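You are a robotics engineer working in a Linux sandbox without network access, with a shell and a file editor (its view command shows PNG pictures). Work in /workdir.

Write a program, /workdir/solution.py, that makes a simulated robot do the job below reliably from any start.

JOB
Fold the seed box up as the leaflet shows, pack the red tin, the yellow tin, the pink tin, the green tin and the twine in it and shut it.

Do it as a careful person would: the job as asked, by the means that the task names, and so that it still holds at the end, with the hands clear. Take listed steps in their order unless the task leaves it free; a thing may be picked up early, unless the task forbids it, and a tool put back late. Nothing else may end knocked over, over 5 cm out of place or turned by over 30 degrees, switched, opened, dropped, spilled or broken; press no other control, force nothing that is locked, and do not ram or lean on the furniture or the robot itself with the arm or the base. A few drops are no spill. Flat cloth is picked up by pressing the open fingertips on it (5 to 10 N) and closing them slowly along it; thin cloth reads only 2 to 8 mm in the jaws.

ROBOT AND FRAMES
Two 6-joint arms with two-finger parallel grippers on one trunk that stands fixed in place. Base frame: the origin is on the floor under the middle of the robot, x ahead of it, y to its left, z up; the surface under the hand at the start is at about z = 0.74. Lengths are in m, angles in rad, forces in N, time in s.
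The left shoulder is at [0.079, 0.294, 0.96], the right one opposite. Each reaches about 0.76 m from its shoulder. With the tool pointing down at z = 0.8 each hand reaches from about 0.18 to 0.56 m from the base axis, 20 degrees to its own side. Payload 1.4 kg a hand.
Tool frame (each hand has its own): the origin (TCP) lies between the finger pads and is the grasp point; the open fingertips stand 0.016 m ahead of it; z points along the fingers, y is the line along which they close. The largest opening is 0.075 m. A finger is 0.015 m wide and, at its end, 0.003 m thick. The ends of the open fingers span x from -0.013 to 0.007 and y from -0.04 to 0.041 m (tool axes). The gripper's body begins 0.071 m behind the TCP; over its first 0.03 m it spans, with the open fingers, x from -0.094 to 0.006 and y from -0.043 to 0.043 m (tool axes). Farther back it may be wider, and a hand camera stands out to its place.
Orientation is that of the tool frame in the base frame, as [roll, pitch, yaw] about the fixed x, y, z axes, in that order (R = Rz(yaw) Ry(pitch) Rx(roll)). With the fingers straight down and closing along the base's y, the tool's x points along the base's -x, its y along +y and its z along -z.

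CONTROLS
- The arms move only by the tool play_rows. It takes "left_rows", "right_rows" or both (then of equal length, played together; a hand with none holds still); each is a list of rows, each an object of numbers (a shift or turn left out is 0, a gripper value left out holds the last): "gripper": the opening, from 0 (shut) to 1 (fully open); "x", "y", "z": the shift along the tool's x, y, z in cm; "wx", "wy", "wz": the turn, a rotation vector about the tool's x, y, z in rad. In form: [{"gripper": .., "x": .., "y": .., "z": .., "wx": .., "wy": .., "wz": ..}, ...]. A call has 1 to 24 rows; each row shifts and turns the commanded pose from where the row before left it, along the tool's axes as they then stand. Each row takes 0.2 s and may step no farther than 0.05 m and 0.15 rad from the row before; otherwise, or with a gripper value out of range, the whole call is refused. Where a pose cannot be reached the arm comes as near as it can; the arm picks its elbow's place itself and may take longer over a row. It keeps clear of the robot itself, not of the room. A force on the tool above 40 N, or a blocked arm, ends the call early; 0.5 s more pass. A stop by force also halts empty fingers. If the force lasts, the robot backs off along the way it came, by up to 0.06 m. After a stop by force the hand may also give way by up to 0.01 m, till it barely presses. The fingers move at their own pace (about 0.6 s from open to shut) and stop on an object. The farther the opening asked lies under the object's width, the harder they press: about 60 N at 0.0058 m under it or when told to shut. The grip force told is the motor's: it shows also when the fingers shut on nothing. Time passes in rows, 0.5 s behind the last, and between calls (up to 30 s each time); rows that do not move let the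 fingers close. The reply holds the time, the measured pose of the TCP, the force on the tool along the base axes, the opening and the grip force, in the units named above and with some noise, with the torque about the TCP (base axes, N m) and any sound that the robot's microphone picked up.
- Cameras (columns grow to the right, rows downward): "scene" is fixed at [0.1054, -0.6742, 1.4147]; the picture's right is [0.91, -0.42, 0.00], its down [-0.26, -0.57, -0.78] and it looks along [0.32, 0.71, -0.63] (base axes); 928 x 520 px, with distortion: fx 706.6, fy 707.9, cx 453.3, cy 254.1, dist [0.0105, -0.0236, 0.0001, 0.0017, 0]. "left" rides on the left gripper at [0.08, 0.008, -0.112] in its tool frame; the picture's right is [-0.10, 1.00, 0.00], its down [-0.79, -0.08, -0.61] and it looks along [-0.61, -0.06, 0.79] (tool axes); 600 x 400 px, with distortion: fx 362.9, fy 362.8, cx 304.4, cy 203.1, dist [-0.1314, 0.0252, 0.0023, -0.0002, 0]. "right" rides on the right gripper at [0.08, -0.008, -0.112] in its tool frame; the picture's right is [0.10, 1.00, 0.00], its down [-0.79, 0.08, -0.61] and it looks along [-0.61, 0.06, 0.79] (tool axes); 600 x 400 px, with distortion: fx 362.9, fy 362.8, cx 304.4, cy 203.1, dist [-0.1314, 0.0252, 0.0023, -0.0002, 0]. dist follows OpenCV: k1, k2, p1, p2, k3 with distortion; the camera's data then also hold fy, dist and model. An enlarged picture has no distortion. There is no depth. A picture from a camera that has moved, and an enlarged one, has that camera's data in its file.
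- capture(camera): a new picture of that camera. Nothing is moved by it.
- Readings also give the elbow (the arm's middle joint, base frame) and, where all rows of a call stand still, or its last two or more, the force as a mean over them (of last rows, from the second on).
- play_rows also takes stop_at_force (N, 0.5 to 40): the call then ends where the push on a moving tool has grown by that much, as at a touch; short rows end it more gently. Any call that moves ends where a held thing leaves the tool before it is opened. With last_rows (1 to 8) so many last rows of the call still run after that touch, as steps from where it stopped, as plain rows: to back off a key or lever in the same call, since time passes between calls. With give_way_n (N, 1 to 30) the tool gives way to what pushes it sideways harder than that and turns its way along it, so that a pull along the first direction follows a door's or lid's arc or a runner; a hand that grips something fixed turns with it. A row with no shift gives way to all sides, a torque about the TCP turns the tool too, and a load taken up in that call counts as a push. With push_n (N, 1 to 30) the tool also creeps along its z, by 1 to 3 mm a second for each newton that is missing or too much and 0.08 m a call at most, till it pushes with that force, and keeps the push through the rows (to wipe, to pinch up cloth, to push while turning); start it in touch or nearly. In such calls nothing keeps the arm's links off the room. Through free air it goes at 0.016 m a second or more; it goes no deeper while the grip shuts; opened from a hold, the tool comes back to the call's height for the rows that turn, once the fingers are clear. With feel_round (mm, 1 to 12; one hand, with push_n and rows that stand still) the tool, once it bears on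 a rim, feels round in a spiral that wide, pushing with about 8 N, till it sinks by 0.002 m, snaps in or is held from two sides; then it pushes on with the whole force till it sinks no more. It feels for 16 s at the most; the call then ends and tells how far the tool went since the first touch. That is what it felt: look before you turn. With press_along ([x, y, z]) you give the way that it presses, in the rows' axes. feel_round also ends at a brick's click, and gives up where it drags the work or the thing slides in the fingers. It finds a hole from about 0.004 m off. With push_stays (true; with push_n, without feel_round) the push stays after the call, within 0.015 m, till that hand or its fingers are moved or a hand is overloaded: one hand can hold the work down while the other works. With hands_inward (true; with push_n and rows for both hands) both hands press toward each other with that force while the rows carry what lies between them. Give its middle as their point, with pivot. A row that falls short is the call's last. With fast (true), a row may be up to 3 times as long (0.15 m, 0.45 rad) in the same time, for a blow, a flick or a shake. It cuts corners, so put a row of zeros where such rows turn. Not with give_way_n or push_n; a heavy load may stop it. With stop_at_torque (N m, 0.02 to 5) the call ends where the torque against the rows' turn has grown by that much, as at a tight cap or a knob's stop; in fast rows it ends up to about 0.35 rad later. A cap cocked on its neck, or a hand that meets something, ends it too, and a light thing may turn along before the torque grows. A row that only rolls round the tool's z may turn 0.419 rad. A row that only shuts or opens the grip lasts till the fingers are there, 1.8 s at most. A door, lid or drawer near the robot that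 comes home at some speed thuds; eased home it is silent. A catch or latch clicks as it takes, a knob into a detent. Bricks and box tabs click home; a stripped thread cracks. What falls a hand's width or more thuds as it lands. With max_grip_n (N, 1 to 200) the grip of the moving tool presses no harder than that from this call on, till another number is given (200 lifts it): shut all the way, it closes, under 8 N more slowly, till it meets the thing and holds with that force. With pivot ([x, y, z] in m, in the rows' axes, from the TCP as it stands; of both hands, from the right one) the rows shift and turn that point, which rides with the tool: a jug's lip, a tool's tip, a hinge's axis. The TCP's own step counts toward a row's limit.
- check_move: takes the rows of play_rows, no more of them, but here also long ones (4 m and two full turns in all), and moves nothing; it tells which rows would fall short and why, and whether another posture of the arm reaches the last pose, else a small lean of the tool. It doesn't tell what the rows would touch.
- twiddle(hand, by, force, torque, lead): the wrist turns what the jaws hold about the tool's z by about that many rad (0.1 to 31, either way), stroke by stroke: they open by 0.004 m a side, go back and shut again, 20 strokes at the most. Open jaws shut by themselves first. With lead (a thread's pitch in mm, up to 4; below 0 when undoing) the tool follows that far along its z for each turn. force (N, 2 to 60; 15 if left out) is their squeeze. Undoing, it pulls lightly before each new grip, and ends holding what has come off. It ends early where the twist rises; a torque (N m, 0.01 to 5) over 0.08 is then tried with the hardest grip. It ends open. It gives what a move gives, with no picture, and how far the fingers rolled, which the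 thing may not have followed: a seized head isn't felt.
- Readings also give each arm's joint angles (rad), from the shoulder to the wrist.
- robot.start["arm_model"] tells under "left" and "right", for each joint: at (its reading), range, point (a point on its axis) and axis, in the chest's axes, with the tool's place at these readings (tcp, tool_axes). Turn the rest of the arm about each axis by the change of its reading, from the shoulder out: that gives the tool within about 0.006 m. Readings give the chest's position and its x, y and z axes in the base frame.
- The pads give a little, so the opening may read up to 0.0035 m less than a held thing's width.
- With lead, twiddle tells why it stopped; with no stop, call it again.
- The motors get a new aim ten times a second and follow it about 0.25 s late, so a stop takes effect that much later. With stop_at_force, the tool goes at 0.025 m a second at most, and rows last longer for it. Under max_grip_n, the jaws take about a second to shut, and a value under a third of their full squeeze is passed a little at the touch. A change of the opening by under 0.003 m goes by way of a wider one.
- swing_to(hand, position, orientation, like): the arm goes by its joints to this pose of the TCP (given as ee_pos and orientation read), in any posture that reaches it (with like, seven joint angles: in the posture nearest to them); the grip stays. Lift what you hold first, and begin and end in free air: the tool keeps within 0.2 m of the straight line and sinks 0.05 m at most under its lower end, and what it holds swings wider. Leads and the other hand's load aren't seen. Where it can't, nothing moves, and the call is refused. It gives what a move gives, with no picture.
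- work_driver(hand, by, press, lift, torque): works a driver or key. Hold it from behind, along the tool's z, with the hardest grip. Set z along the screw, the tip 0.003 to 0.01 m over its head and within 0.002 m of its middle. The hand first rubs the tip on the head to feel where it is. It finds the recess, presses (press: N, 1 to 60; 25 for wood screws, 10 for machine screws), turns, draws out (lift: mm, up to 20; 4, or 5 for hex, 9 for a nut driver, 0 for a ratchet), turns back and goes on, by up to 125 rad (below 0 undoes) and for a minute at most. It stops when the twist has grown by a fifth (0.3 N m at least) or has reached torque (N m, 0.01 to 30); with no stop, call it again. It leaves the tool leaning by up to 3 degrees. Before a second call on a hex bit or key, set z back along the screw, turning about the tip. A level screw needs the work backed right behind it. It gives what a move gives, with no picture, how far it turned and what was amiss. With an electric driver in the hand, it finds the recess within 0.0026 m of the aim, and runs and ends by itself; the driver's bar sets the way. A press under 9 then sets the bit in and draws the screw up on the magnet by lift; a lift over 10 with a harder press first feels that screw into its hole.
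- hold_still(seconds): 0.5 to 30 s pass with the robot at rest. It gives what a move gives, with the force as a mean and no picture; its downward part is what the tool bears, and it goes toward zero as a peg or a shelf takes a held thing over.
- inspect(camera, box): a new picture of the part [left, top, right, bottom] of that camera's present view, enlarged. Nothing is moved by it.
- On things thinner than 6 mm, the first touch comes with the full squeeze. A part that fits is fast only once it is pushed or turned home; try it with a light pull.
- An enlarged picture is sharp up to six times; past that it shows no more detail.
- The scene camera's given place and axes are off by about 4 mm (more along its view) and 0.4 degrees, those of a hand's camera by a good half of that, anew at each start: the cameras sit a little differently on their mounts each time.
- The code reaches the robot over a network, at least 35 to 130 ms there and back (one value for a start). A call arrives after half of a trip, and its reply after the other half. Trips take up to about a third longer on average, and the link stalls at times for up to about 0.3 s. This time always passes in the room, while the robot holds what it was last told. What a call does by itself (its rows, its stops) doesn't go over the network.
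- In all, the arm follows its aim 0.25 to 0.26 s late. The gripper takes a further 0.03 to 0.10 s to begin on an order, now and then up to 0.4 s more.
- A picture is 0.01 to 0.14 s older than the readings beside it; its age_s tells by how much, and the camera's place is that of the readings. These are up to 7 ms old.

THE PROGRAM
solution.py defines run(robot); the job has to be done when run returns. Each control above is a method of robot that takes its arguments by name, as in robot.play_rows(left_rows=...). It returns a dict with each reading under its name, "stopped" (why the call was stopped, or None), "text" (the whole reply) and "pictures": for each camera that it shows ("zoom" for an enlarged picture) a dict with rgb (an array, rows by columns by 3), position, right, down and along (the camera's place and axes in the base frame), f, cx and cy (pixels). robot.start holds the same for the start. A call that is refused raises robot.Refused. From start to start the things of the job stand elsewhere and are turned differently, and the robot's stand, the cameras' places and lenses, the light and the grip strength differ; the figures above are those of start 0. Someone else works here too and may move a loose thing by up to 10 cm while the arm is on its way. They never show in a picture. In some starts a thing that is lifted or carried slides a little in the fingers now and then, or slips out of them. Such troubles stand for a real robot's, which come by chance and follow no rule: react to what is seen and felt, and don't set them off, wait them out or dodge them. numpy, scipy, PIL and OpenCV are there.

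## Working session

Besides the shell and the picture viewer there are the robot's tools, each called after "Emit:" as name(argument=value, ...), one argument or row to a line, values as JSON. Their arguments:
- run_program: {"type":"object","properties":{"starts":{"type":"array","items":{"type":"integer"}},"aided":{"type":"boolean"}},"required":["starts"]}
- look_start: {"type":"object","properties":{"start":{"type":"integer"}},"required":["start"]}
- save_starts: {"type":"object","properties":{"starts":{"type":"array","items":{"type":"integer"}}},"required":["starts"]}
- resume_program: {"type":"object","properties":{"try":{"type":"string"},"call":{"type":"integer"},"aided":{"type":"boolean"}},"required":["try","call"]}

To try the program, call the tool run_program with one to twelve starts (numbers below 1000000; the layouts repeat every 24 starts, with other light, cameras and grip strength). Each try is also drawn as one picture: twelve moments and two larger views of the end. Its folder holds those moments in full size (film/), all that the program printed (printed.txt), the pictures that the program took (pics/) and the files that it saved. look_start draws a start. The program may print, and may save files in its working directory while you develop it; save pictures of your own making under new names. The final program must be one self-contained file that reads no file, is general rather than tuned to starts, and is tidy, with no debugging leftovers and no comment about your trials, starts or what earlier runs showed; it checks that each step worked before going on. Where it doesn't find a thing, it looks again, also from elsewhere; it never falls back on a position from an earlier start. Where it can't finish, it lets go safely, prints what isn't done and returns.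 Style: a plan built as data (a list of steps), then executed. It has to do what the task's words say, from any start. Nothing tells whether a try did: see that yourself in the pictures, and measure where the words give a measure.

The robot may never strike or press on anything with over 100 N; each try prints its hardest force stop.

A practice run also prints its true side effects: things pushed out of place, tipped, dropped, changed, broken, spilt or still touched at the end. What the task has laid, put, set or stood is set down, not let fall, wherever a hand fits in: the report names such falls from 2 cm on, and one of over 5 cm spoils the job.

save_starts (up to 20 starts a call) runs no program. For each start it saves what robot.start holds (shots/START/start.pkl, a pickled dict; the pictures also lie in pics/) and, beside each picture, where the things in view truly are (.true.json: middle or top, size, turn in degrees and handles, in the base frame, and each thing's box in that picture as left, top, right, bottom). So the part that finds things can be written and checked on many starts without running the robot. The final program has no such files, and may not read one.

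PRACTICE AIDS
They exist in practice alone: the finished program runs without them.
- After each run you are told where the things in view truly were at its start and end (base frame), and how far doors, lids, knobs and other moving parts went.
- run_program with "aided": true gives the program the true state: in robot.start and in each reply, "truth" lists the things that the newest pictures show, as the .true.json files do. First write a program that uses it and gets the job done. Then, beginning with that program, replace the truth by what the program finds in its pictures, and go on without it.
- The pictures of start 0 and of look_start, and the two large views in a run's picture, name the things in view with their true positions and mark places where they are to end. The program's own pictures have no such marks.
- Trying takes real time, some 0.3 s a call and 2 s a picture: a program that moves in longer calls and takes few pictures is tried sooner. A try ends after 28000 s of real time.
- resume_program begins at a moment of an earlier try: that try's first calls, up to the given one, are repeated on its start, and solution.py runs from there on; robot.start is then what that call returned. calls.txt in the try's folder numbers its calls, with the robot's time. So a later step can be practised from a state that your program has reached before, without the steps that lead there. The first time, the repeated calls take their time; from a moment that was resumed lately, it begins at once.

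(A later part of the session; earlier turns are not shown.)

```bash
cd /workdir && W=190 dev/sm 064 25 27 28 31 33 35 | head -150
```

```text
## 25: 0:97 1:137 2:26 3:82 4:42 5:42 6:46 7:45 
   (8) [<1811 in front>, <1672 in get_at>, <1596 in pin>] stopped in row 8 (right hand): the arm was blocked (hand on something outside) | 
8:132 9:64 10:77 11:1 12:82 13:131 14:32 15:29 16:31 17:53 18:29 
   (19) [<2092 in shut>, <2114 in swing_lid>, <1513 in look>] the box has shifted | 

   (19) [<2092 in shut>, <2114 in swing_lid>, <1513 in look>] the box has shifted | 

   (19) [<2092 in shut>, <2114 in swing_lid>, <1513 in look>] the box has shifted | 

   (19) [<2092 in shut>, <2114 in swing_lid>, <1513 in look>] the box has shifted | 

   (19) [<2092 in shut>, <2114 in swing_lid>, <1513 in look>] the box has shifted | 
19:990 DONE
## 27: 0:105 1:118 2:25 3:94 4:50 5:45 6:48 7:45 8:160 9:55 10:84 11:2 12:93 
   (13) [<1956 in flap>] the flap does not stay up | 
13:384 14:33 15:29 16:29 17:37 18:26 
   (19) [<2082 in shut>, <1575 in arrange>] the hands cannot get at the box where it lies | 

   (19) [<2082 in shut>, <1575 in arrange>] the hands cannot get at the box where it lies | 

   (19) [<2082 in shut>, <1575 in arrange>] the hands cannot get at the box where it lies | 

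   (19) [<2092 in shut>, <2116 in swing_lid>] the lid has sprung back | 

   (19) [<2082 in shut>, <1575 in arrange>] the hands cannot get at the box where it lies | 

   (19) [<2092 in shut>, <2114 in swing_lid>, <1513 in look>] the box has shifted | 

   (19) [<2092 in shut>, <2116 in swing_lid>] the lid has sprung back | 
GIVEN UP
## 28: 0:99 1:84 2:23 3:114 4:44 5:45 6:46 7:45 8:100 
   (9) [<1886 in roll>, <1910 in seat>, <1516 in move>] stopped in row 2 (left hand): the force on the tool passed its limit at 49 N (the readings are from after the stop) | box 361 246 -3 
9:156 10:128 11:2 
   (12) [<1920 in wing>, <1685 in raise_panel>, <1620 in lift_edge>] stopped in row 4 (right hand): the arm was blocked (hand on something outside) | box 369 243 1 FW=14
12:102 13:218 14:32 15:27 16:28 17:28 18:37 19:118 DONE
## 31: 0:103 1:81 2:28 3:85 4:47 5:54 6:48 7:48 8:101 9:55 10:160 11:28 12:91 13:161 14:42 15:33 16:38 17:28 18:27 19:119 DONE
## 33: 0:106 1:80 2:33 3:78 4:49 5:50 6:52 7:47 
   (8) [<1820 in front>] the front wall does not lift | 

   (8) [<1820 in front>] the front wall does not lift | 

   (8) [<1820 in front>] the front wall does not lift | 

   (8) [<1811 in front>, <1672 in get_at>, <1596 in pin>] stopped in row 8 (right hand): the arm was blocked (hand on something outside) | front=-0

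   (8) [<1820 in front>] the front wall does not lift | 

   (8) [<1820 in front>] the front wall does not lift | 
GIVEN UP
## 35: 0:100 1:78 2:30 3:79 4:50 5:46 6:51 7:47 8:148 
   (9) [<1886 in roll>, <1910 in seat>, <1516 in move>] stopped in row 2 (left hand): the force on the tool passed its limit at 42 N (the readings are from after the stop) | box 364 55 1 in
9:138 10:89 11:26 
   (12) [<1920 in wing>, <1685 in raise_panel>, <1620 in lift_edge>] stopped in row 4 (right hand): the arm was blocked (hand on something outside) | box 370 90 1 FW=12
12:110 13:136 14:34 15:40 16:40 17:38 18:31 
   (19) [<2092 in shut>, <2114 in swing_lid>, <1513 in look>] the box has shifted | 

   (19) [<2092 in shut>, <2114 in swing_lid>, <1513 in look>] the box has shifted | 

   (19) [<2089 in shut>, <1513 in look>, <1234 in look>] the box has shifted | 

   (19) [<2095 in shut>, <1513 in look>, <1234 in look>] the box has shifted | 

   (19) [<2092 in shut>, <2114 in swing_lid>, <1513 in look>] the box has shifted | 

   (19) [<2097 in shut>] the lid does not stay shut | 

   (19) [<2092 in shut>, <2114 in swing_lid>, <1513 in look>] the box has shifted | 

   (19) [<2089 in shut>, <1513 in look>, <1236 in look>] no free way back to the work | 

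   (19) [<2095 in shut>, <1513 in look>, <1234 in look>] the box has shifted | 

   (19) [<2092 in shut>, <2114 in swing_lid>, <1513 in look>] the box has shifted | 
GIVEN UP
```

```bash
cd /workdir && cat dev/sm dev/lg dev/mk; wc -c dev/*.py; ls /tmp/dev_ctx12a
```

```text
#!/bin/bash
# sm RUN starts...: time per step and troubles
r=$1; shift; for s in "$@"; do echo -n "## $s: "; grep -E "^(==|--|TROUBLE|GIVEN|DONE)" /workdir/runs/${r}_start$s/log.txt | sed -E 's/hand out of reach, approached as far as the arm can: row [0-9]+//; s/; the commanded pose is now the measured one//' | cut -c1-${W:-190} | awk '/^==/{n=$2; t=$0; next} /^--/{printf "%s:%d ", n, $5-p; p=$5; next} /^TROUBLE/{print "\n   (" n ") " substr($0,9); next} {printf "%s", $0}'; echo; done
#!/bin/bash
# lg RUN starts... (F=pattern to start from, N=lines, A=1 all lines)
r=$1; shift; for s in "$@"; do echo "## $s"; sed -n "/${F:-.}/,\$p" /workdir/runs/${r}_start$s/log.txt | if [ -z "$A" ]; then grep -v "^\[.*| $\|^look $"; else cat; fi | cut -c1-200 | head -${N:-90}; done
#!/bin/bash
cd /workdir/dev; for f in kin cam box mot world flat track goods eyes job plan dbg "$@"; do cat $f.py; echo; echo; done > ../solution.py; python3 -m py_compile ../solution.py
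  2444 dev/box.py
  1579 dev/cam.py
    36 dev/d1.py
  2736 dev/d2.py
    63 dev/d3.py
  1753 dev/d4.py
  6028 dev/dbg.py
  1286 dev/dry.py
   631 dev/drysum.py
  1997 dev/dv.py
 11060 dev/eyes.py
  1778 dev/fake.py
   743 dev/fakehook.py
  8653 dev/flat.py
  1270 dev/g1.py
  5073 dev/goods.py
 51012 dev/job.py
  3567 dev/kin.py
   708 dev/mon.py
 12765 dev/mot.py
   522 dev/off.py
  1309 dev/p1.py
  1476 dev/p2.py
  1878 dev/p3.py
  2313 dev/p4.py
   823 dev/p5.py
  1314 dev/p6.py
   733 dev/plan.py
  1210 dev/reg.py
  1101 dev/scan.py
  1154 dev/st.py
   349 dev/sub.py
 15453 dev/track.py
   854 dev/tt.py
  6478 dev/world.py
152149 total
box.py
cam.py
d1.py
d2.py
d3.py
d4.py
dbg.py
dry.py
drysum.py
dv.py
eyes.py
fake.py
fakehook.py
flat.py
g1.py
goods.py
job.py
kin.py
lg
maps.pkl
mk
mon.py
mot.py
off.py
old
p1.py
p2.py
p3.py
p4.py
p5.py
p6.py
plan.py
reg.py
scan.py
sm
st.py
sub.py
track.py
tt.py
world.py
```

```bash
cd /workdir && head -c 26000 dev/job.py
```

```text
def cos_sin(degrees):
    return np.cos(np.radians(degrees)), np.sin(np.radians(degrees))


def direction(degrees):
    return np.array(cos_sin(degrees))


def key_in(F, R, place, point=(0, 0, 16), push=(0, 0, 0), grip=None, **how):
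    """The key that puts a point of the tool (mm) at a place (mm) of the frame F; R and push are in that frame too."""
    point = np.array(point) / 1000
    T = F @ pose(R, np.array(place) / 1000 - R @ point)
    return Key(T, None if grip is None else grip / 1000, F[:3, :3] @ push, point, **how)


def on_wall(F, s, flip, pitch, u, v, height=0, sagged=None, **how):
    """The key for fingers that straddle a raised side or ear (frame F) at these flat coordinates, or are a height above that.

    Where the panel has sagged to another frame, the fingers are shifted to meet it."""
    R = np.c_[[0, -s * flip, 0], [0, 0, flip], [-s, 0, 0]] @ ry(np.radians(pitch))
    aside = 0 if sagged is None else 1000 * apply(inverse(F) @ sagged, [s * 0.14, v / 1000, 0])[2]
    return key_in(F, R, (s * (u + height), v, aside), **how)


# What swings up with a crease: each panel, its length (mm) and its share in the bending.
STRIPS = {'front': (('front', 51.2, 1.0), ('top', 6.4, 0.45), ('inner', 49.8, 0.42)), 
          'back': (('back', 51.2, 1.0), ('lid', 143.2, 0.75), ('flap', 43.5, 0.2)),
          **{f'{end} {part}': ((f'{end} {part}', length, 1.0),) for end in ('far', 'near') for part, length in (('side', 51.5), ('wing', 42))}}
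LID_HINGE = np.array([-153.2, 51.2])
# The finger's way behind the lid: angles of back wall and lid, distance from the hinge, opening and lean.
LID_WAY = ((54, 28, 82, 30, 42), (51, 26, 54, 48, 48), (49, 24, 28, 48, 50), (62, 24, 21, 52, 50), (76, 24, 21, 56, 50), (88, 24, 26, 56, 50),
           (90, 30, 40, 62, 50), (90, 38, 51, 68, 47), (90, 47, 57, 75, 44), (90, 55, 58, 75, 42), (90, 60, 58, 75, 41), (90, 60, 58, 75, 41))


class Crease:
    """Keys for a hand that closes across a flat crease: x runs outward over the panel, z up (mm, degrees, N)."""

    def __init__(self, world, name, along, hand, flip, pitch):
        _, point, axis, _ = PANELS[name]
        self.local = pose(np.c_[np.cross(UP, axis), -axis, UP], point + np.abs(axis) * along / 1000)
        self.name, self.along, self.hand, self.flip, self.pitch = name, along, hand, flip, pitch
        self.overlap, self.skew = 12, 0.0
        self.prise = 34 if name == 'front' else 22
        self.panels, lengths, shares = zip(*STRIPS[name])
        self.lengths, self.shares, self.length = np.array(lengths), np.array(shares), sum(lengths)
        self.follow(world)

    def follow(self, world):
        self.frame = world.box @ self.local
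        self.rest = np.array([world.fold[panel] for panel in self.panels])

    def finger(self, side, x, z, opening, lean, push, **how):
        R = ry(-np.radians(lean + self.skew)) @ attitude(-90 * self.flip, self.pitch)
        point = (0.5 + np.clip(self.pitch, -5.5, 5.5), side * self.flip * opening / 2, 16)
        return key_in(self.frame, R, (x, 0, z), point, (push[0], 0, push[1]), **how)

    def outer(self, x, z, opening=75, lean=0, push=(0, 0), **how):
        return self.finger(1, x, z, opening, lean, push, **how)

    def middle(self, x, z, opening=75, lean=0, push=(0, 0), **how):
        return self.finger(0, x, z, opening, lean, push, **how)

    def inner(self, x, z, opening=75, lean=0, push=(0, 0), **how):
        return self.finger(-1, x, z, opening, lean, push, **how)

    def bent(self, angle):
        change = (angle - self.rest[0]) * self.shares
        return self.rest + np.r_[change[0], np.minimum(change[1:], 10)]

    def touch(self, angles, overlap=0.0):
        """Where a fingertip is that reaches this far past the edge; and the last panel's direction."""
        directions = np.array([cos_sin(a) for a in np.cumsum(angles)])
        c, s = directions[-1]
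        return self.lengths @ directions + [1.5 * s, -1.5 * c] - overlap * (directions[-1] if c < 0 else np.array([0, 1])), c, s

    def height(self):
        return self.touch(self.rest)[0][1]

    def arc(self, angle, force, bite=4.5, **how):
        """The outer pad presses square on the panel with this force; where it has little hold, it leans with the panel."""
        angles = self.bent(angle)
        (place, c, s), slope = self.touch(angles, self.overlap), angles.sum()
        lean = np.interp(slope, (self.rest.sum(), 35, 70), (-4, 10 if self.overlap < 6 else 0, 0)) if self.rest.sum() < 30 else 0
        along = np.interp(slope, (20, 60), (bite, 0)) * (force > 0) + 0.2 * force
        opening = np.interp(slope, (40, 70), (75, 35)) if len(angles) > 1 else 75
        return self.outer(*place, opening, lean, force * np.array([-s, c]) - along * np.array([c, s]), grip=opening, **how)

    def approach(self):
        (x, z), _, _ = self.touch(self.rest)
        return [self.outer(x + 12, z + 45), self.outer(x + 9, max(z - 14, -1.5), lean=-6), self.inner(self.length - 62, 1.5, lean=self.prise)]

    def held(self, angle, slope, force=0, **how):
        """The jaws hold the last panel at this slope, with the others at their angle and pushed outward."""
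        depth = 18 if self.name == 'front' else 24
        place = self.lengths[:-1].sum() * direction(angle) + (self.lengths[-1] - depth) * direction(slope)
        return self.middle(*place, 3, slope - 90, force * direction(angle - 90), **how)

    def palm(self, force, sway=0, **how):
        """The hand, pitched along the rolled wall between its fingers, bears on that wall's top with its heel."""
        R = attitude(-90 * self.flip, -27)
        key = key_in(self.frame, R, (-3.2, 0, 17), push=(sway, 0, -force), **how)
        key.point = np.array([-0.094, 0, -0.071])
        return key

    def roll(self, slope, force, **how):
        """The inner fingertip bears down on the inner wall; past level, the outer pad backs the front wall."""
        top = np.interp(slope, (150, 200, 230, 270), (6, 12, 30, 90))
        place = self.touch((90, top, slope - 90 - top), 11)[0] + [np.interp(slope, (170, 200, 215, 245), (0, 9, 8, 0)), 0]
        lean = np.interp(slope, (200, 260), (-20, 0))
        opening = min(65, (1.5 - place[0]) / cos_sin(lean)[0] + np.interp(slope, (165, 235, 250), (25, 12, 0)))
        return self.inner(*place, opening, lean, (np.interp(slope, (150, 180, 230, 270), (-2, 0, 0, -4)), -force), grip=opening, **how)

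    def behind_lid(self, back, lid, reach, opening=0, lean=35, push=(0, 0), off=2, **how):
        """At the back wall's crease: the inner fingertip is behind the lid, so far from its hinge."""
        place = 51.2 * direction(back) + reach * direction(back + lid) + (1.5 + off) * direction(back + lid - 90)
        return self.inner(*place, opening, -lean, push, grip=opening, **how)

    def over_lid(self):
        return [self.behind_lid(*self.rest[:2], reach, 0, 30, off=off) for reach, off in ((200, 0), (175, 22), (130, 18))]

    def on_rim(self, height, force=0, **how):
        """At the front wall's crease: the shut fingers bear on that wall's top from outside."""
        return self.middle(-3 + 0.5 * height, 54 + height, 0, -42, (-0.3 * force, -force), grip=0, **how)

    def astride(self, slope, flap, gap=0, height=0, **how):
        """The inner fingertip is on the lid at this slope, and the outer one on the flap at this angle to it, or a gap away."""
        edge = LID_HINGE + [0, height] + 143.2 * direction(slope)
        on_lid = edge - 30 * direction(slope) + 1.5 * direction(slope + 90)
        x, z = edge + 31 * direction(slope - flap) + (1.5 + gap) * direction(slope - flap + 90) - on_lid
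        return self.inner(*on_lid, np.hypot(x, z), np.degrees(np.arctan2(z, x)), grip=np.hypot(x, z), **how)

    def flush(self, slope, force=0, opening=36, lean=3, **how):
        """The inner fingertip presses on the lid till the outer one meets the front wall's top."""
        return self.inner(*LID_HINGE + [0, 1.5] + 113 * direction(slope), opening, lean, (0, -force), grip=opening, **how)

    def fingertip(self, arm):
        return 1000 * apply(inverse(self.frame) @ arm.T, arm.point)[::2]

    def needed(self, arm):
        return (self.frame[:3, :3].T @ arm.needed())[::2]

    def felt(self, arm):
        """The panel's angle by the place of the outer fingertip, and the force with which that presses square on it."""
        tip = self.fingertip(arm)
        angle = min(np.arange(0.0, 180), key=lambda a: np.linalg.norm((self.touch(self.bent(a), self.overlap)[0] - tip) * [1, 0.5]))
        _, c, s = self.touch(self.bent(angle))
        return angle, self.needed(arm) @ [-s, c]


class Hold:
    """Shut fingers that pin a flat panel to the table."""

    def __init__(self, hand, spot, R):
        self.hand, self.spot, self.R, self.against = hand, spot, R, np.zeros(3)
        self.corner = min(((x, y, 16) for x in (-5, 6) for y in (-2, 2)), key=lambda c: R[2] @ c)

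    def key(self, box, height, force=0, **how):
        back = -self.R[:, 2] * height * 0.5 * [1, 1, 0]
        return key_in(box, self.R, np.array([*self.spot, 1.5 + height]) + back, self.corner, force * (0.25 * self.against - UP), grip=0, **how)


# The outline of the blank with its far side up, and where fingertips go beyond it at the walls and at the lid.
BLANK = [(u, v, CELL) for name, (*_, outline) in PANELS.items() if 'far' not in name or 'wing' in name
         for a, b in zip(outline, np.roll(outline, -1, 0)) for u, v in np.linspace(a, b, 6)]
RIMS = {'walls': np.array(BLANK + [(0, 0.21, CELL), (0.115, 0.135, CELL), (0.115, -0.135, CELL), (0, -0.34, CELL)]),
        'lid': np.array([p for p in BLANK if p[1] < 0.08] + [(0, 0.13, CELL), (0, -0.34, CELL), (0.16, -0.215, CELL)])}
LEANS = [rz(np.radians(bearing)) @ ry(np.radians(lean)) @ attitude(spin) for lean in (35, 20, 48) for bearing in range(0, 360, 30) for spin in range(0, 360, 90)]


CARRY = 60
CORNERS = [np.array([u, v, CARD / 2]) for u in (-0.055, 0.055) for v in (-0.032, 0.02)]
TIN_RIM = np.array([[0.018 * c, 0.018 * s, 0.004] for c, s in map(cos_sin, range(0, 360, 45))])
MIDDLE = np.array([0, -0.006, CARD / 2])


def grasp(foot, bearing, pitch, height=0, **how):
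    """The key for fingers round a thing that stands at this foot, or so many mm above it."""
    return key_in(np.eye(4), attitude(bearing, pitch), 1000 * foot + [0, 0, 14 + height], (0, 0, 8), **how)


class Cramped(Trouble):
    """There is no stance for a piece of work."""


class Job:
    def __init__(self, robot):
        self.robot, self.hands, self.world = robot, Hands(robot), World()
        self.router = Router(self.hands, self.world)
        self.eyes = Eyes(robot, self.hands, self.world, self.router)
        self.hold, self.work, self.touched, self.setbacks = None, 'walls', (), 0

    def look(self, hand, expected=None, back=True):
        self.eyes.look(hand, expected, back)

    def move(self, hand, *keys, **options):
        self.hands.move({hand: list(keys)}, **options)
        if DEV: rep(self, hand)

    def whim(self):
        """A cost by chance, so that a step that has gone wrong is tried in another way."""
        return 0.003 * self.setbacks * self.eyes.chance.random()

    def sweep(self, hand, keys):
        """How much room (m) a hand has along its keys, from its joints' ends and from the room; and what it sweeps."""
        arm, shapes, room = self.hands[hand], [], 1.0
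        for key in keys:
            q, reach = arm.joints(key.T)
            if reach < 0.03:
                return -1.0, None
            shapes.append(balls(arm, q, OPEN if key.grip is None else key.grip))
            room = min(room, reach / 10, self.world.gap_to_room(shapes[-1]) + 0.005, gap_to_robot(balls(arm, q, OPEN, as_read=True)))
        return room, tuple(np.concatenate(part) for part in zip(*shapes))

    def holds(self, hand, spots, states, leans):
        """The ways in which a hand can pin the box, with the room that each leaves, its cost and its shape."""
        arm, box, found = self.hands[hand], self.world.box, []
        frames = [self.world.frames(**state) for state in states]
        for (*spot, cost), (rank, R) in product(spots, enumerate(leans)):
            hold = Hold(hand, spot, R)
            q, reach = arm.joints(hold.key(box, 0).T)
            if reach > 0.05 and arm.joints(hold.key(box, 70).T)[1] > 0.03:
                shape = balls(arm, q, 0.0)
                room = min(reach / 10, self.world.gap_to_room(shape) + 0.005)
                if room > 0.008:
                    high = shape[0][:, 2] - shape[1] > TABLE + 0.022
                    room = min([room] + [self.world.gap_to_box((shape[0][high], shape[1][high]), f) + 0.005 for f in frames])
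                    found.append((room, cost + self.whim() + 0.002 * rank / len(leans) + 0.025 * (1 - arm.share(q, -20 * UP, TIP, 0.0)), hold, shape))
        return [f for f in found if f[0] > 0.008]

    def arrange(self, options, spots, states, leans=LEANS):
        """Of the options (cost, hand, keys, stance) the stance with most room, and the other hand's hold to go with it."""
        ranked = []
        for cost, hand, keys, stance in options:
            (room, swept), cost = self.sweep(hand, keys), cost + self.whim()
            if room > 0.003:
                ranked.append((min(room, 0.02) - cost, room, cost, hand, swept, stance))
        best, holds = (-1.0, None, None), {}
        for score, room, cost, hand, swept, stance in sorted(ranked, key=lambda r: -r[0]):
            if score <= best[0]:
                break
            if not spots:
                return stance, None
            if hand not in holds:
                holds[hand] = self.holds(other_hand(hand), spots, states, leans)
            for hold_room, hold_cost, hold, shape in sorted(holds[hand], key=lambda h: h[1]):
                least = min(room, hold_room, 0.02)
                if least - cost - hold_cost > best[0]:
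                    arm, first = self.hands[hold.hand], tuple(part[:len(shape[1])] for part in swept)
                    least = min(least, gap_between_arms(shape, swept))
                    if least > 0.002:
                        least = min(least, gap_between_arms(balls(arm, arm.joints(hold.key(self.world.box, 70).T)[0], 0.0), first))
                    if least > 0.002 and least - cost - hold_cost > best[0]:
                        best = (least - cost - hold_cost, stance, hold)
        if best[1] is None:
            raise Cramped('the hands cannot get at the box where it lies')
        if DEV: print('arrange', round(best[0], 4), best[1] if isinstance(best[1], tuple) else [vars(best[1])[k] for k in ('hand', 'along', 'flip', 'pitch')], best[2].spot)
        return best[1:]

    def open_to(self, hand, opening):
        arm = self.hands[hand]
        if abs(arm.width - opening / 1000) > 0.004:
            self.hands.move({hand: [Key(arm.goal, opening / 1000, rest=3)]}, max_grip_n=200)

    def descend(self, hand, key, *before):
        """Comes down to a key, slowly at the end and with the joints' friction worked off just above it."""
        def above(height, speed):
            return Key(pose(key.T[:3, :3], key.T[:3, 3] + height * UP), key.grip, point=key.point, speed=speed)
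        self.hands.move({hand: [*before, above(0.02, 0.12), above(0.006, 0.04)]})
        self.hands.settle([hand])
        self.move(hand, above(0, 0.015))

    def pin(self, hold, force):
        box, hand = self.world.box, hold.hand
        self.hands.move({hand: [hold.key(box, 20, speed=0.1), hold.key(box, 6, speed=0.04)]}, max_grip_n=200)
        self.hands.settle([hand], within=0.002, tries=2)
        self.move(hand, hold.key(box, 0, speed=0.015), hold.key(box, 0, 3, rest=1), hold.key(box, 0, force / 2), hold.key(box, 0, force, rest=1))
        self.hold = hold, box

    def unpin(self):
        if self.hold:
            hold, box = self.hold
            self.hands.move({hold.hand: [hold.key(box, 0, 8), hold.key(box, 0, rest=1), hold.key(box, 70, speed=0.08)]})
            self.hold = None

    def lift_edge(self, crease, strength):
        """Pinches the panel's edge, with the inner finger on the card before the crease, and rolls the hand inward."""
        hand, arm, length, press = crease.hand, self.hands[crease.hand], crease.length, strength * np.array([-6, -16])
        self.engage(crease)
        for _ in range(3):
            self.move(hand, crease.middle(length - 37.5, 0, 75, -2, press, rest=2))
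            miss = np.degrees(np.arcsin(crease.flip * arm.T[2, 1])) + 2 - crease.skew
            crease.skew = np.clip(crease.skew + miss, -6, 6)
            if DEV: print('level', round(miss, 1))
            if abs(miss) < 1:
                break
        self.move(hand, crease.middle(length - 36, 0, 72, -2, press, grip=0, rest=2), max_grip_n=7 * strength)
        for leans, squeeze, share in [((-2, 0), 10, 1), ((2, 4), 13, 1), ((12, 22), 13, 0.85)] + [((28, crease.prise), 13, 0.85)] * (crease.prise > 22):
            opening = arm.width * 1000 + 1
            keys = [crease.inner(length - opening, 1.5, opening, lean, share * press, speed=0.1) for lean in leans]
            self.move(hand, *keys, max_grip_n=squeeze * strength, loose=True)
        x, opening = length - opening, arm.width * 1000
        self.move(hand, crease.inner(x, 1.5, opening, 8, press * [0, 0.4], grip=opening, speed=0.1), loose=True)
        self.move(hand, crease.inner(x, 1.5, 75, 4, (0, -2), grip=75, rest=2), crease.outer(length + 12, 45, speed=0.1), max_grip_n=200)
        panel = crease.panels[-1]
        self.look(hand, {panel: 8})
        self.world.fold[panel] = max(self.world.fold[panel], 5)
        crease.follow(self.world)

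    def engage(self, crease, depth=10):
        """Brings the outer pad against the panel's edge, with the fingertip on the table where that edge is low."""
        (x, z), _, _ = crease.touch(crease.rest)
        height, press = (-1.5, -4.5) if z < depth + 2 else (z - depth, 0)
        crease.overlap = z - height
        self.descend(crease.hand, crease.outer(x + 9, height, lean=-6, grip=75), crease.outer(x + 12, z + 30))
        self.move(crease.hand, crease.outer(x + 9, height, lean=-6, push=(0, 2.2 * press), rest=int(press < 0)),
                  crease.outer(x, height, lean=-6, push=(-2, press), speed=0.03), crease.outer(x, height, lean=-6, push=(press - 2, press), rest=int(press < 0)))

    def bend(self, crease, peak, strength):
        """Pushes a panel over toward the peak angle, step by step, with as much force as it turns out to need."""
        hand, angle, force, pace = crease.hand, crease.rest[0], 1.5 * strength, 19 if len(crease.rest) == 1 else 14
        bite = min(np.clip(-0.85 * self.hands[other_hand(hand)].needed()[2] - 6.5, 4.5, 8.5), 3 + 6 * strength)
        self.engage(crease)
        if angle < 20:
            self.move(hand, *[crease.arc(angle + a, f * strength, bite, speed=0.045) for a, f in ((0.5, 0.5), (4, 1.5), (12, 3.5), (24, 5))])
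            angle, force = angle + 22, 5 * strength
        for _ in range(18):
            if angle > peak - 3:
                break
            self.move(hand, crease.arc(min(angle + pace, peak + 6), force, 0.8 * bite, speed=0.06))
            before, (angle, needed) = angle, crease.felt(self.hands[hand])
            stalled = angle < before + 3
            if stalled and force > 10 * strength:
                break
            force = np.clip(max(needed, stalled * (force + strength)), 0, 10.5 * strength)
        self.wait(8 if angle > 100 else 2)
        back = max(angle - 65, 0.35 * angle)
        x, z = crease.touch(crease.bent(back))[0]
        self.move(hand, *[crease.arc(a, 0, speed=0.08) for a in np.linspace(angle, back, 5)[1:]], crease.outer(x + 10, z + 35, grip=75, speed=0.1))

    def creases(self, name, alongs, pitches=(0, 15, -15, 30, -30), flips=(1, -1)):
        return [(abs(along - alongs[0]) * 4e-5 + abs(pitch) * 3e-4, Crease(self.world, name, along, hand, flip, pitch))
                for along, hand, flip, pitch in product(alongs, HANDS, flips, pitches)]

    def get_at(self, creases, keys, spots, states, force=20):
        """Chooses among the ways to work at a crease, brings that hand to its first key, and pins the box with the other."""
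        crease, hold = self.arrange([(cost, c.hand, keys(c), c) for cost, c in creases], spots, states)
        self.touched, hold.against = [name for name in crease.panels if name != 'top'], crease.local[:3, 0]
        self.open_to(hold.hand, 0)
        self.open_to(crease.hand, 75)
        self.router.go(**{hold.hand: hold.key(self.world.box, 70).T, crease.hand: keys(crease)[0].T})
        self.look(crease.hand)
        self.pin(hold, force)
        return crease

    def raise_panel(self, name, alongs, spots, peak, enough):
        crease = self.get_at(self.creases(name, alongs), lambda c: c.approach() + [c.arc(a, 0) for a in (45, 90, peak + 5)],
                             spots, [{name: 90}])
        for attempt in range(6):
            crease.follow(self.world)
            if crease.rest[0] > enough:
                break
            if attempt > 2 and not 7 <= crease.rest[0] < 50:
                raise Trouble(f'the {name} does not come up')
            if crease.rest[0] < 7:
                self.lift_edge(crease, 1 + 0.05 * attempt)
            self.bend(crease, peak, 1.0)
            self.look(crease.hand, {name: enough})
        else:
            raise Trouble(f'the {name} does not stay up')
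        self.unpin()

    def wait(self, seconds):
        self.hands.take(self.robot.hold_still(seconds=seconds))

    def withdraw(self):
        """Lets go of the card and lifts both hands clear of it, the one that pins it last."""
        order = ('left', 'right') if self.hold and self.hold[0].hand == 'right' else ('right', 'left')
        self.hold = None
        for hand, arm in zip(order, map(self.hands.arm.get, order)):
            _, v, height = apply(inverse(self.world.box), arm.tip)
            behind_lid = hand == 'right' and 'lid' in self.touched and v < -0.02 and 0.02 < height < 0.22
            if height < 0.1 or behind_lid or 0.0015 < arm.width < 0.065 and height < 0.16:
                grip = min(arm.width + 0.02, OPEN) if arm.width > 0.0015 else None
                with suppress(Trouble):
                    self.hands.move({hand: [Key(arm.T, grip, push=arm.push / 2), Key(arm.T, rest=2)]}, max_grip_n=200)
                inward, away = np.array([SHOULDER[hand] - arm.tip, unit(arm.tip - self.hands[other_hand(hand)].tip)]) * [1, 1, 0]
                for shift in [-0.1 * self.world.box[:3, 1]] * int(behind_lid) + [0 * UP, 0.05 * inward, 0.1 * inward, 0.03 * away, [0.03, 0, 0]]:
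                    with suppress(Trouble):
                        self.hands.move({hand: [Key(pose(arm.T[:3, :3], arm.T[:3, 3] + max(0.1 - height, 0.04) * UP + shift), speed=0.08)]})
                        break

    def recover(self):
        """Takes the hands off, finds out how the box now lies, and slides it back if it has strayed."""
        self.withdraw()
        if self.world.goods:
            self.router.go(right=None, left=None)
            with suppress(Moved):
                self.look('left', {name: self.world.fold[name] for name in self.touched}, back=False)
            if self.world.fold['far side'] > 45 and not self.world.shut():
                with suppress(Moved):
                    self.place(self.work, 0.004 if self.setbacks < 2 else 0.001)

    def survey(self):
        self.eyes.survey()

    def place(self, work, gain=0.002):
        """Slides the box to where there is room round its walls or its lid, near the middle of both arms' reach.

        After repeated setbacks that middle is drawn by chance, so that the arms come at the box in other postures."""
        def merit(box):
            room = min(self.world.to_clutter(apply(box, RIMS[work])).min(), 0.009)
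            return room - np.abs(np.r_[box[:2, 3], yaw_of(box)] - ideal) @ [0.3, 0.02, 0.03]
        self.work, ideal = work, [0.375, 0.085, 0] + (self.setbacks > 1) * self.eyes.chance.uniform([-0.01, -0.03, -0.1], [0.01, 0.1, 0.2])
        places = product(np.arange(0.345, 0.4, 0.005), np.arange(0, 0.33, 0.01), np.radians(np.arange(-15, 16, 3)))
        goal = max((box_frame(*place) for place in places), key=merit)
        if DEV: print('place', (1000 * goal[:2, 3]).round(), np.degrees(yaw_of(goal)).round(), 'room', round(1000 * self.world.to_clutter(apply(goal, RIMS[work])).min()), 'gain', round(1000 * (merit(goal) - merit(self.world.box)), 1))
        if merit(goal) > merit(self.world.box) + gain:
            with suppress(Cramped):
                self.drag(goal)

    def drag(self, goal):
        """Slides the box to another place by its raised far side."""
        start, self.touched = self.world.box, ['far side']

        def key(box, stance, height=0, meet=True, **how):
            _, flip, pitch, lean, along = stance
            F, sagged = (panel_frames(box, {'far side': np.radians(a)})['far side'] for a in (lean, self.world.fold['far side']))
            return on_wall(F, 1, flip, pitch, 126, along, height, sagged if meet else None, **how)
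        options, lid = [], {name: F for name, F in self.world.frames().items() if name in ('lid', 'flap', 'far wing')}
        for stance in product(HANDS, (1, -1), (0, 15, -15, 30, -30), (self.world.fold['far side'], 90), (0, 35)):
            keys, arm = [key(box, stance, height, grip=40) for box in (start, goal) for height in (0, 55)], self.hands[stance[0]]
            if min(self.world.gap_to_box(balls(arm, arm.joints(k.T)[0], 0.04), lid) for k in keys[:2]) > 0.008:
                options.append((abs(stance[2]) * 2e-4 + (stance[3] + stance[4]) * 1e-4, stance[0], keys, stance))
        stance, _ = self.arrange(options, [], [])
        hand = stance[0]
        self.open_to(hand, 40)
        self.router.go(**{hand: key(start, stance, 55).T, other_hand(hand): None})
        self.look(hand)
        start = self.world.box
        self.move(hand, key(start, 
```

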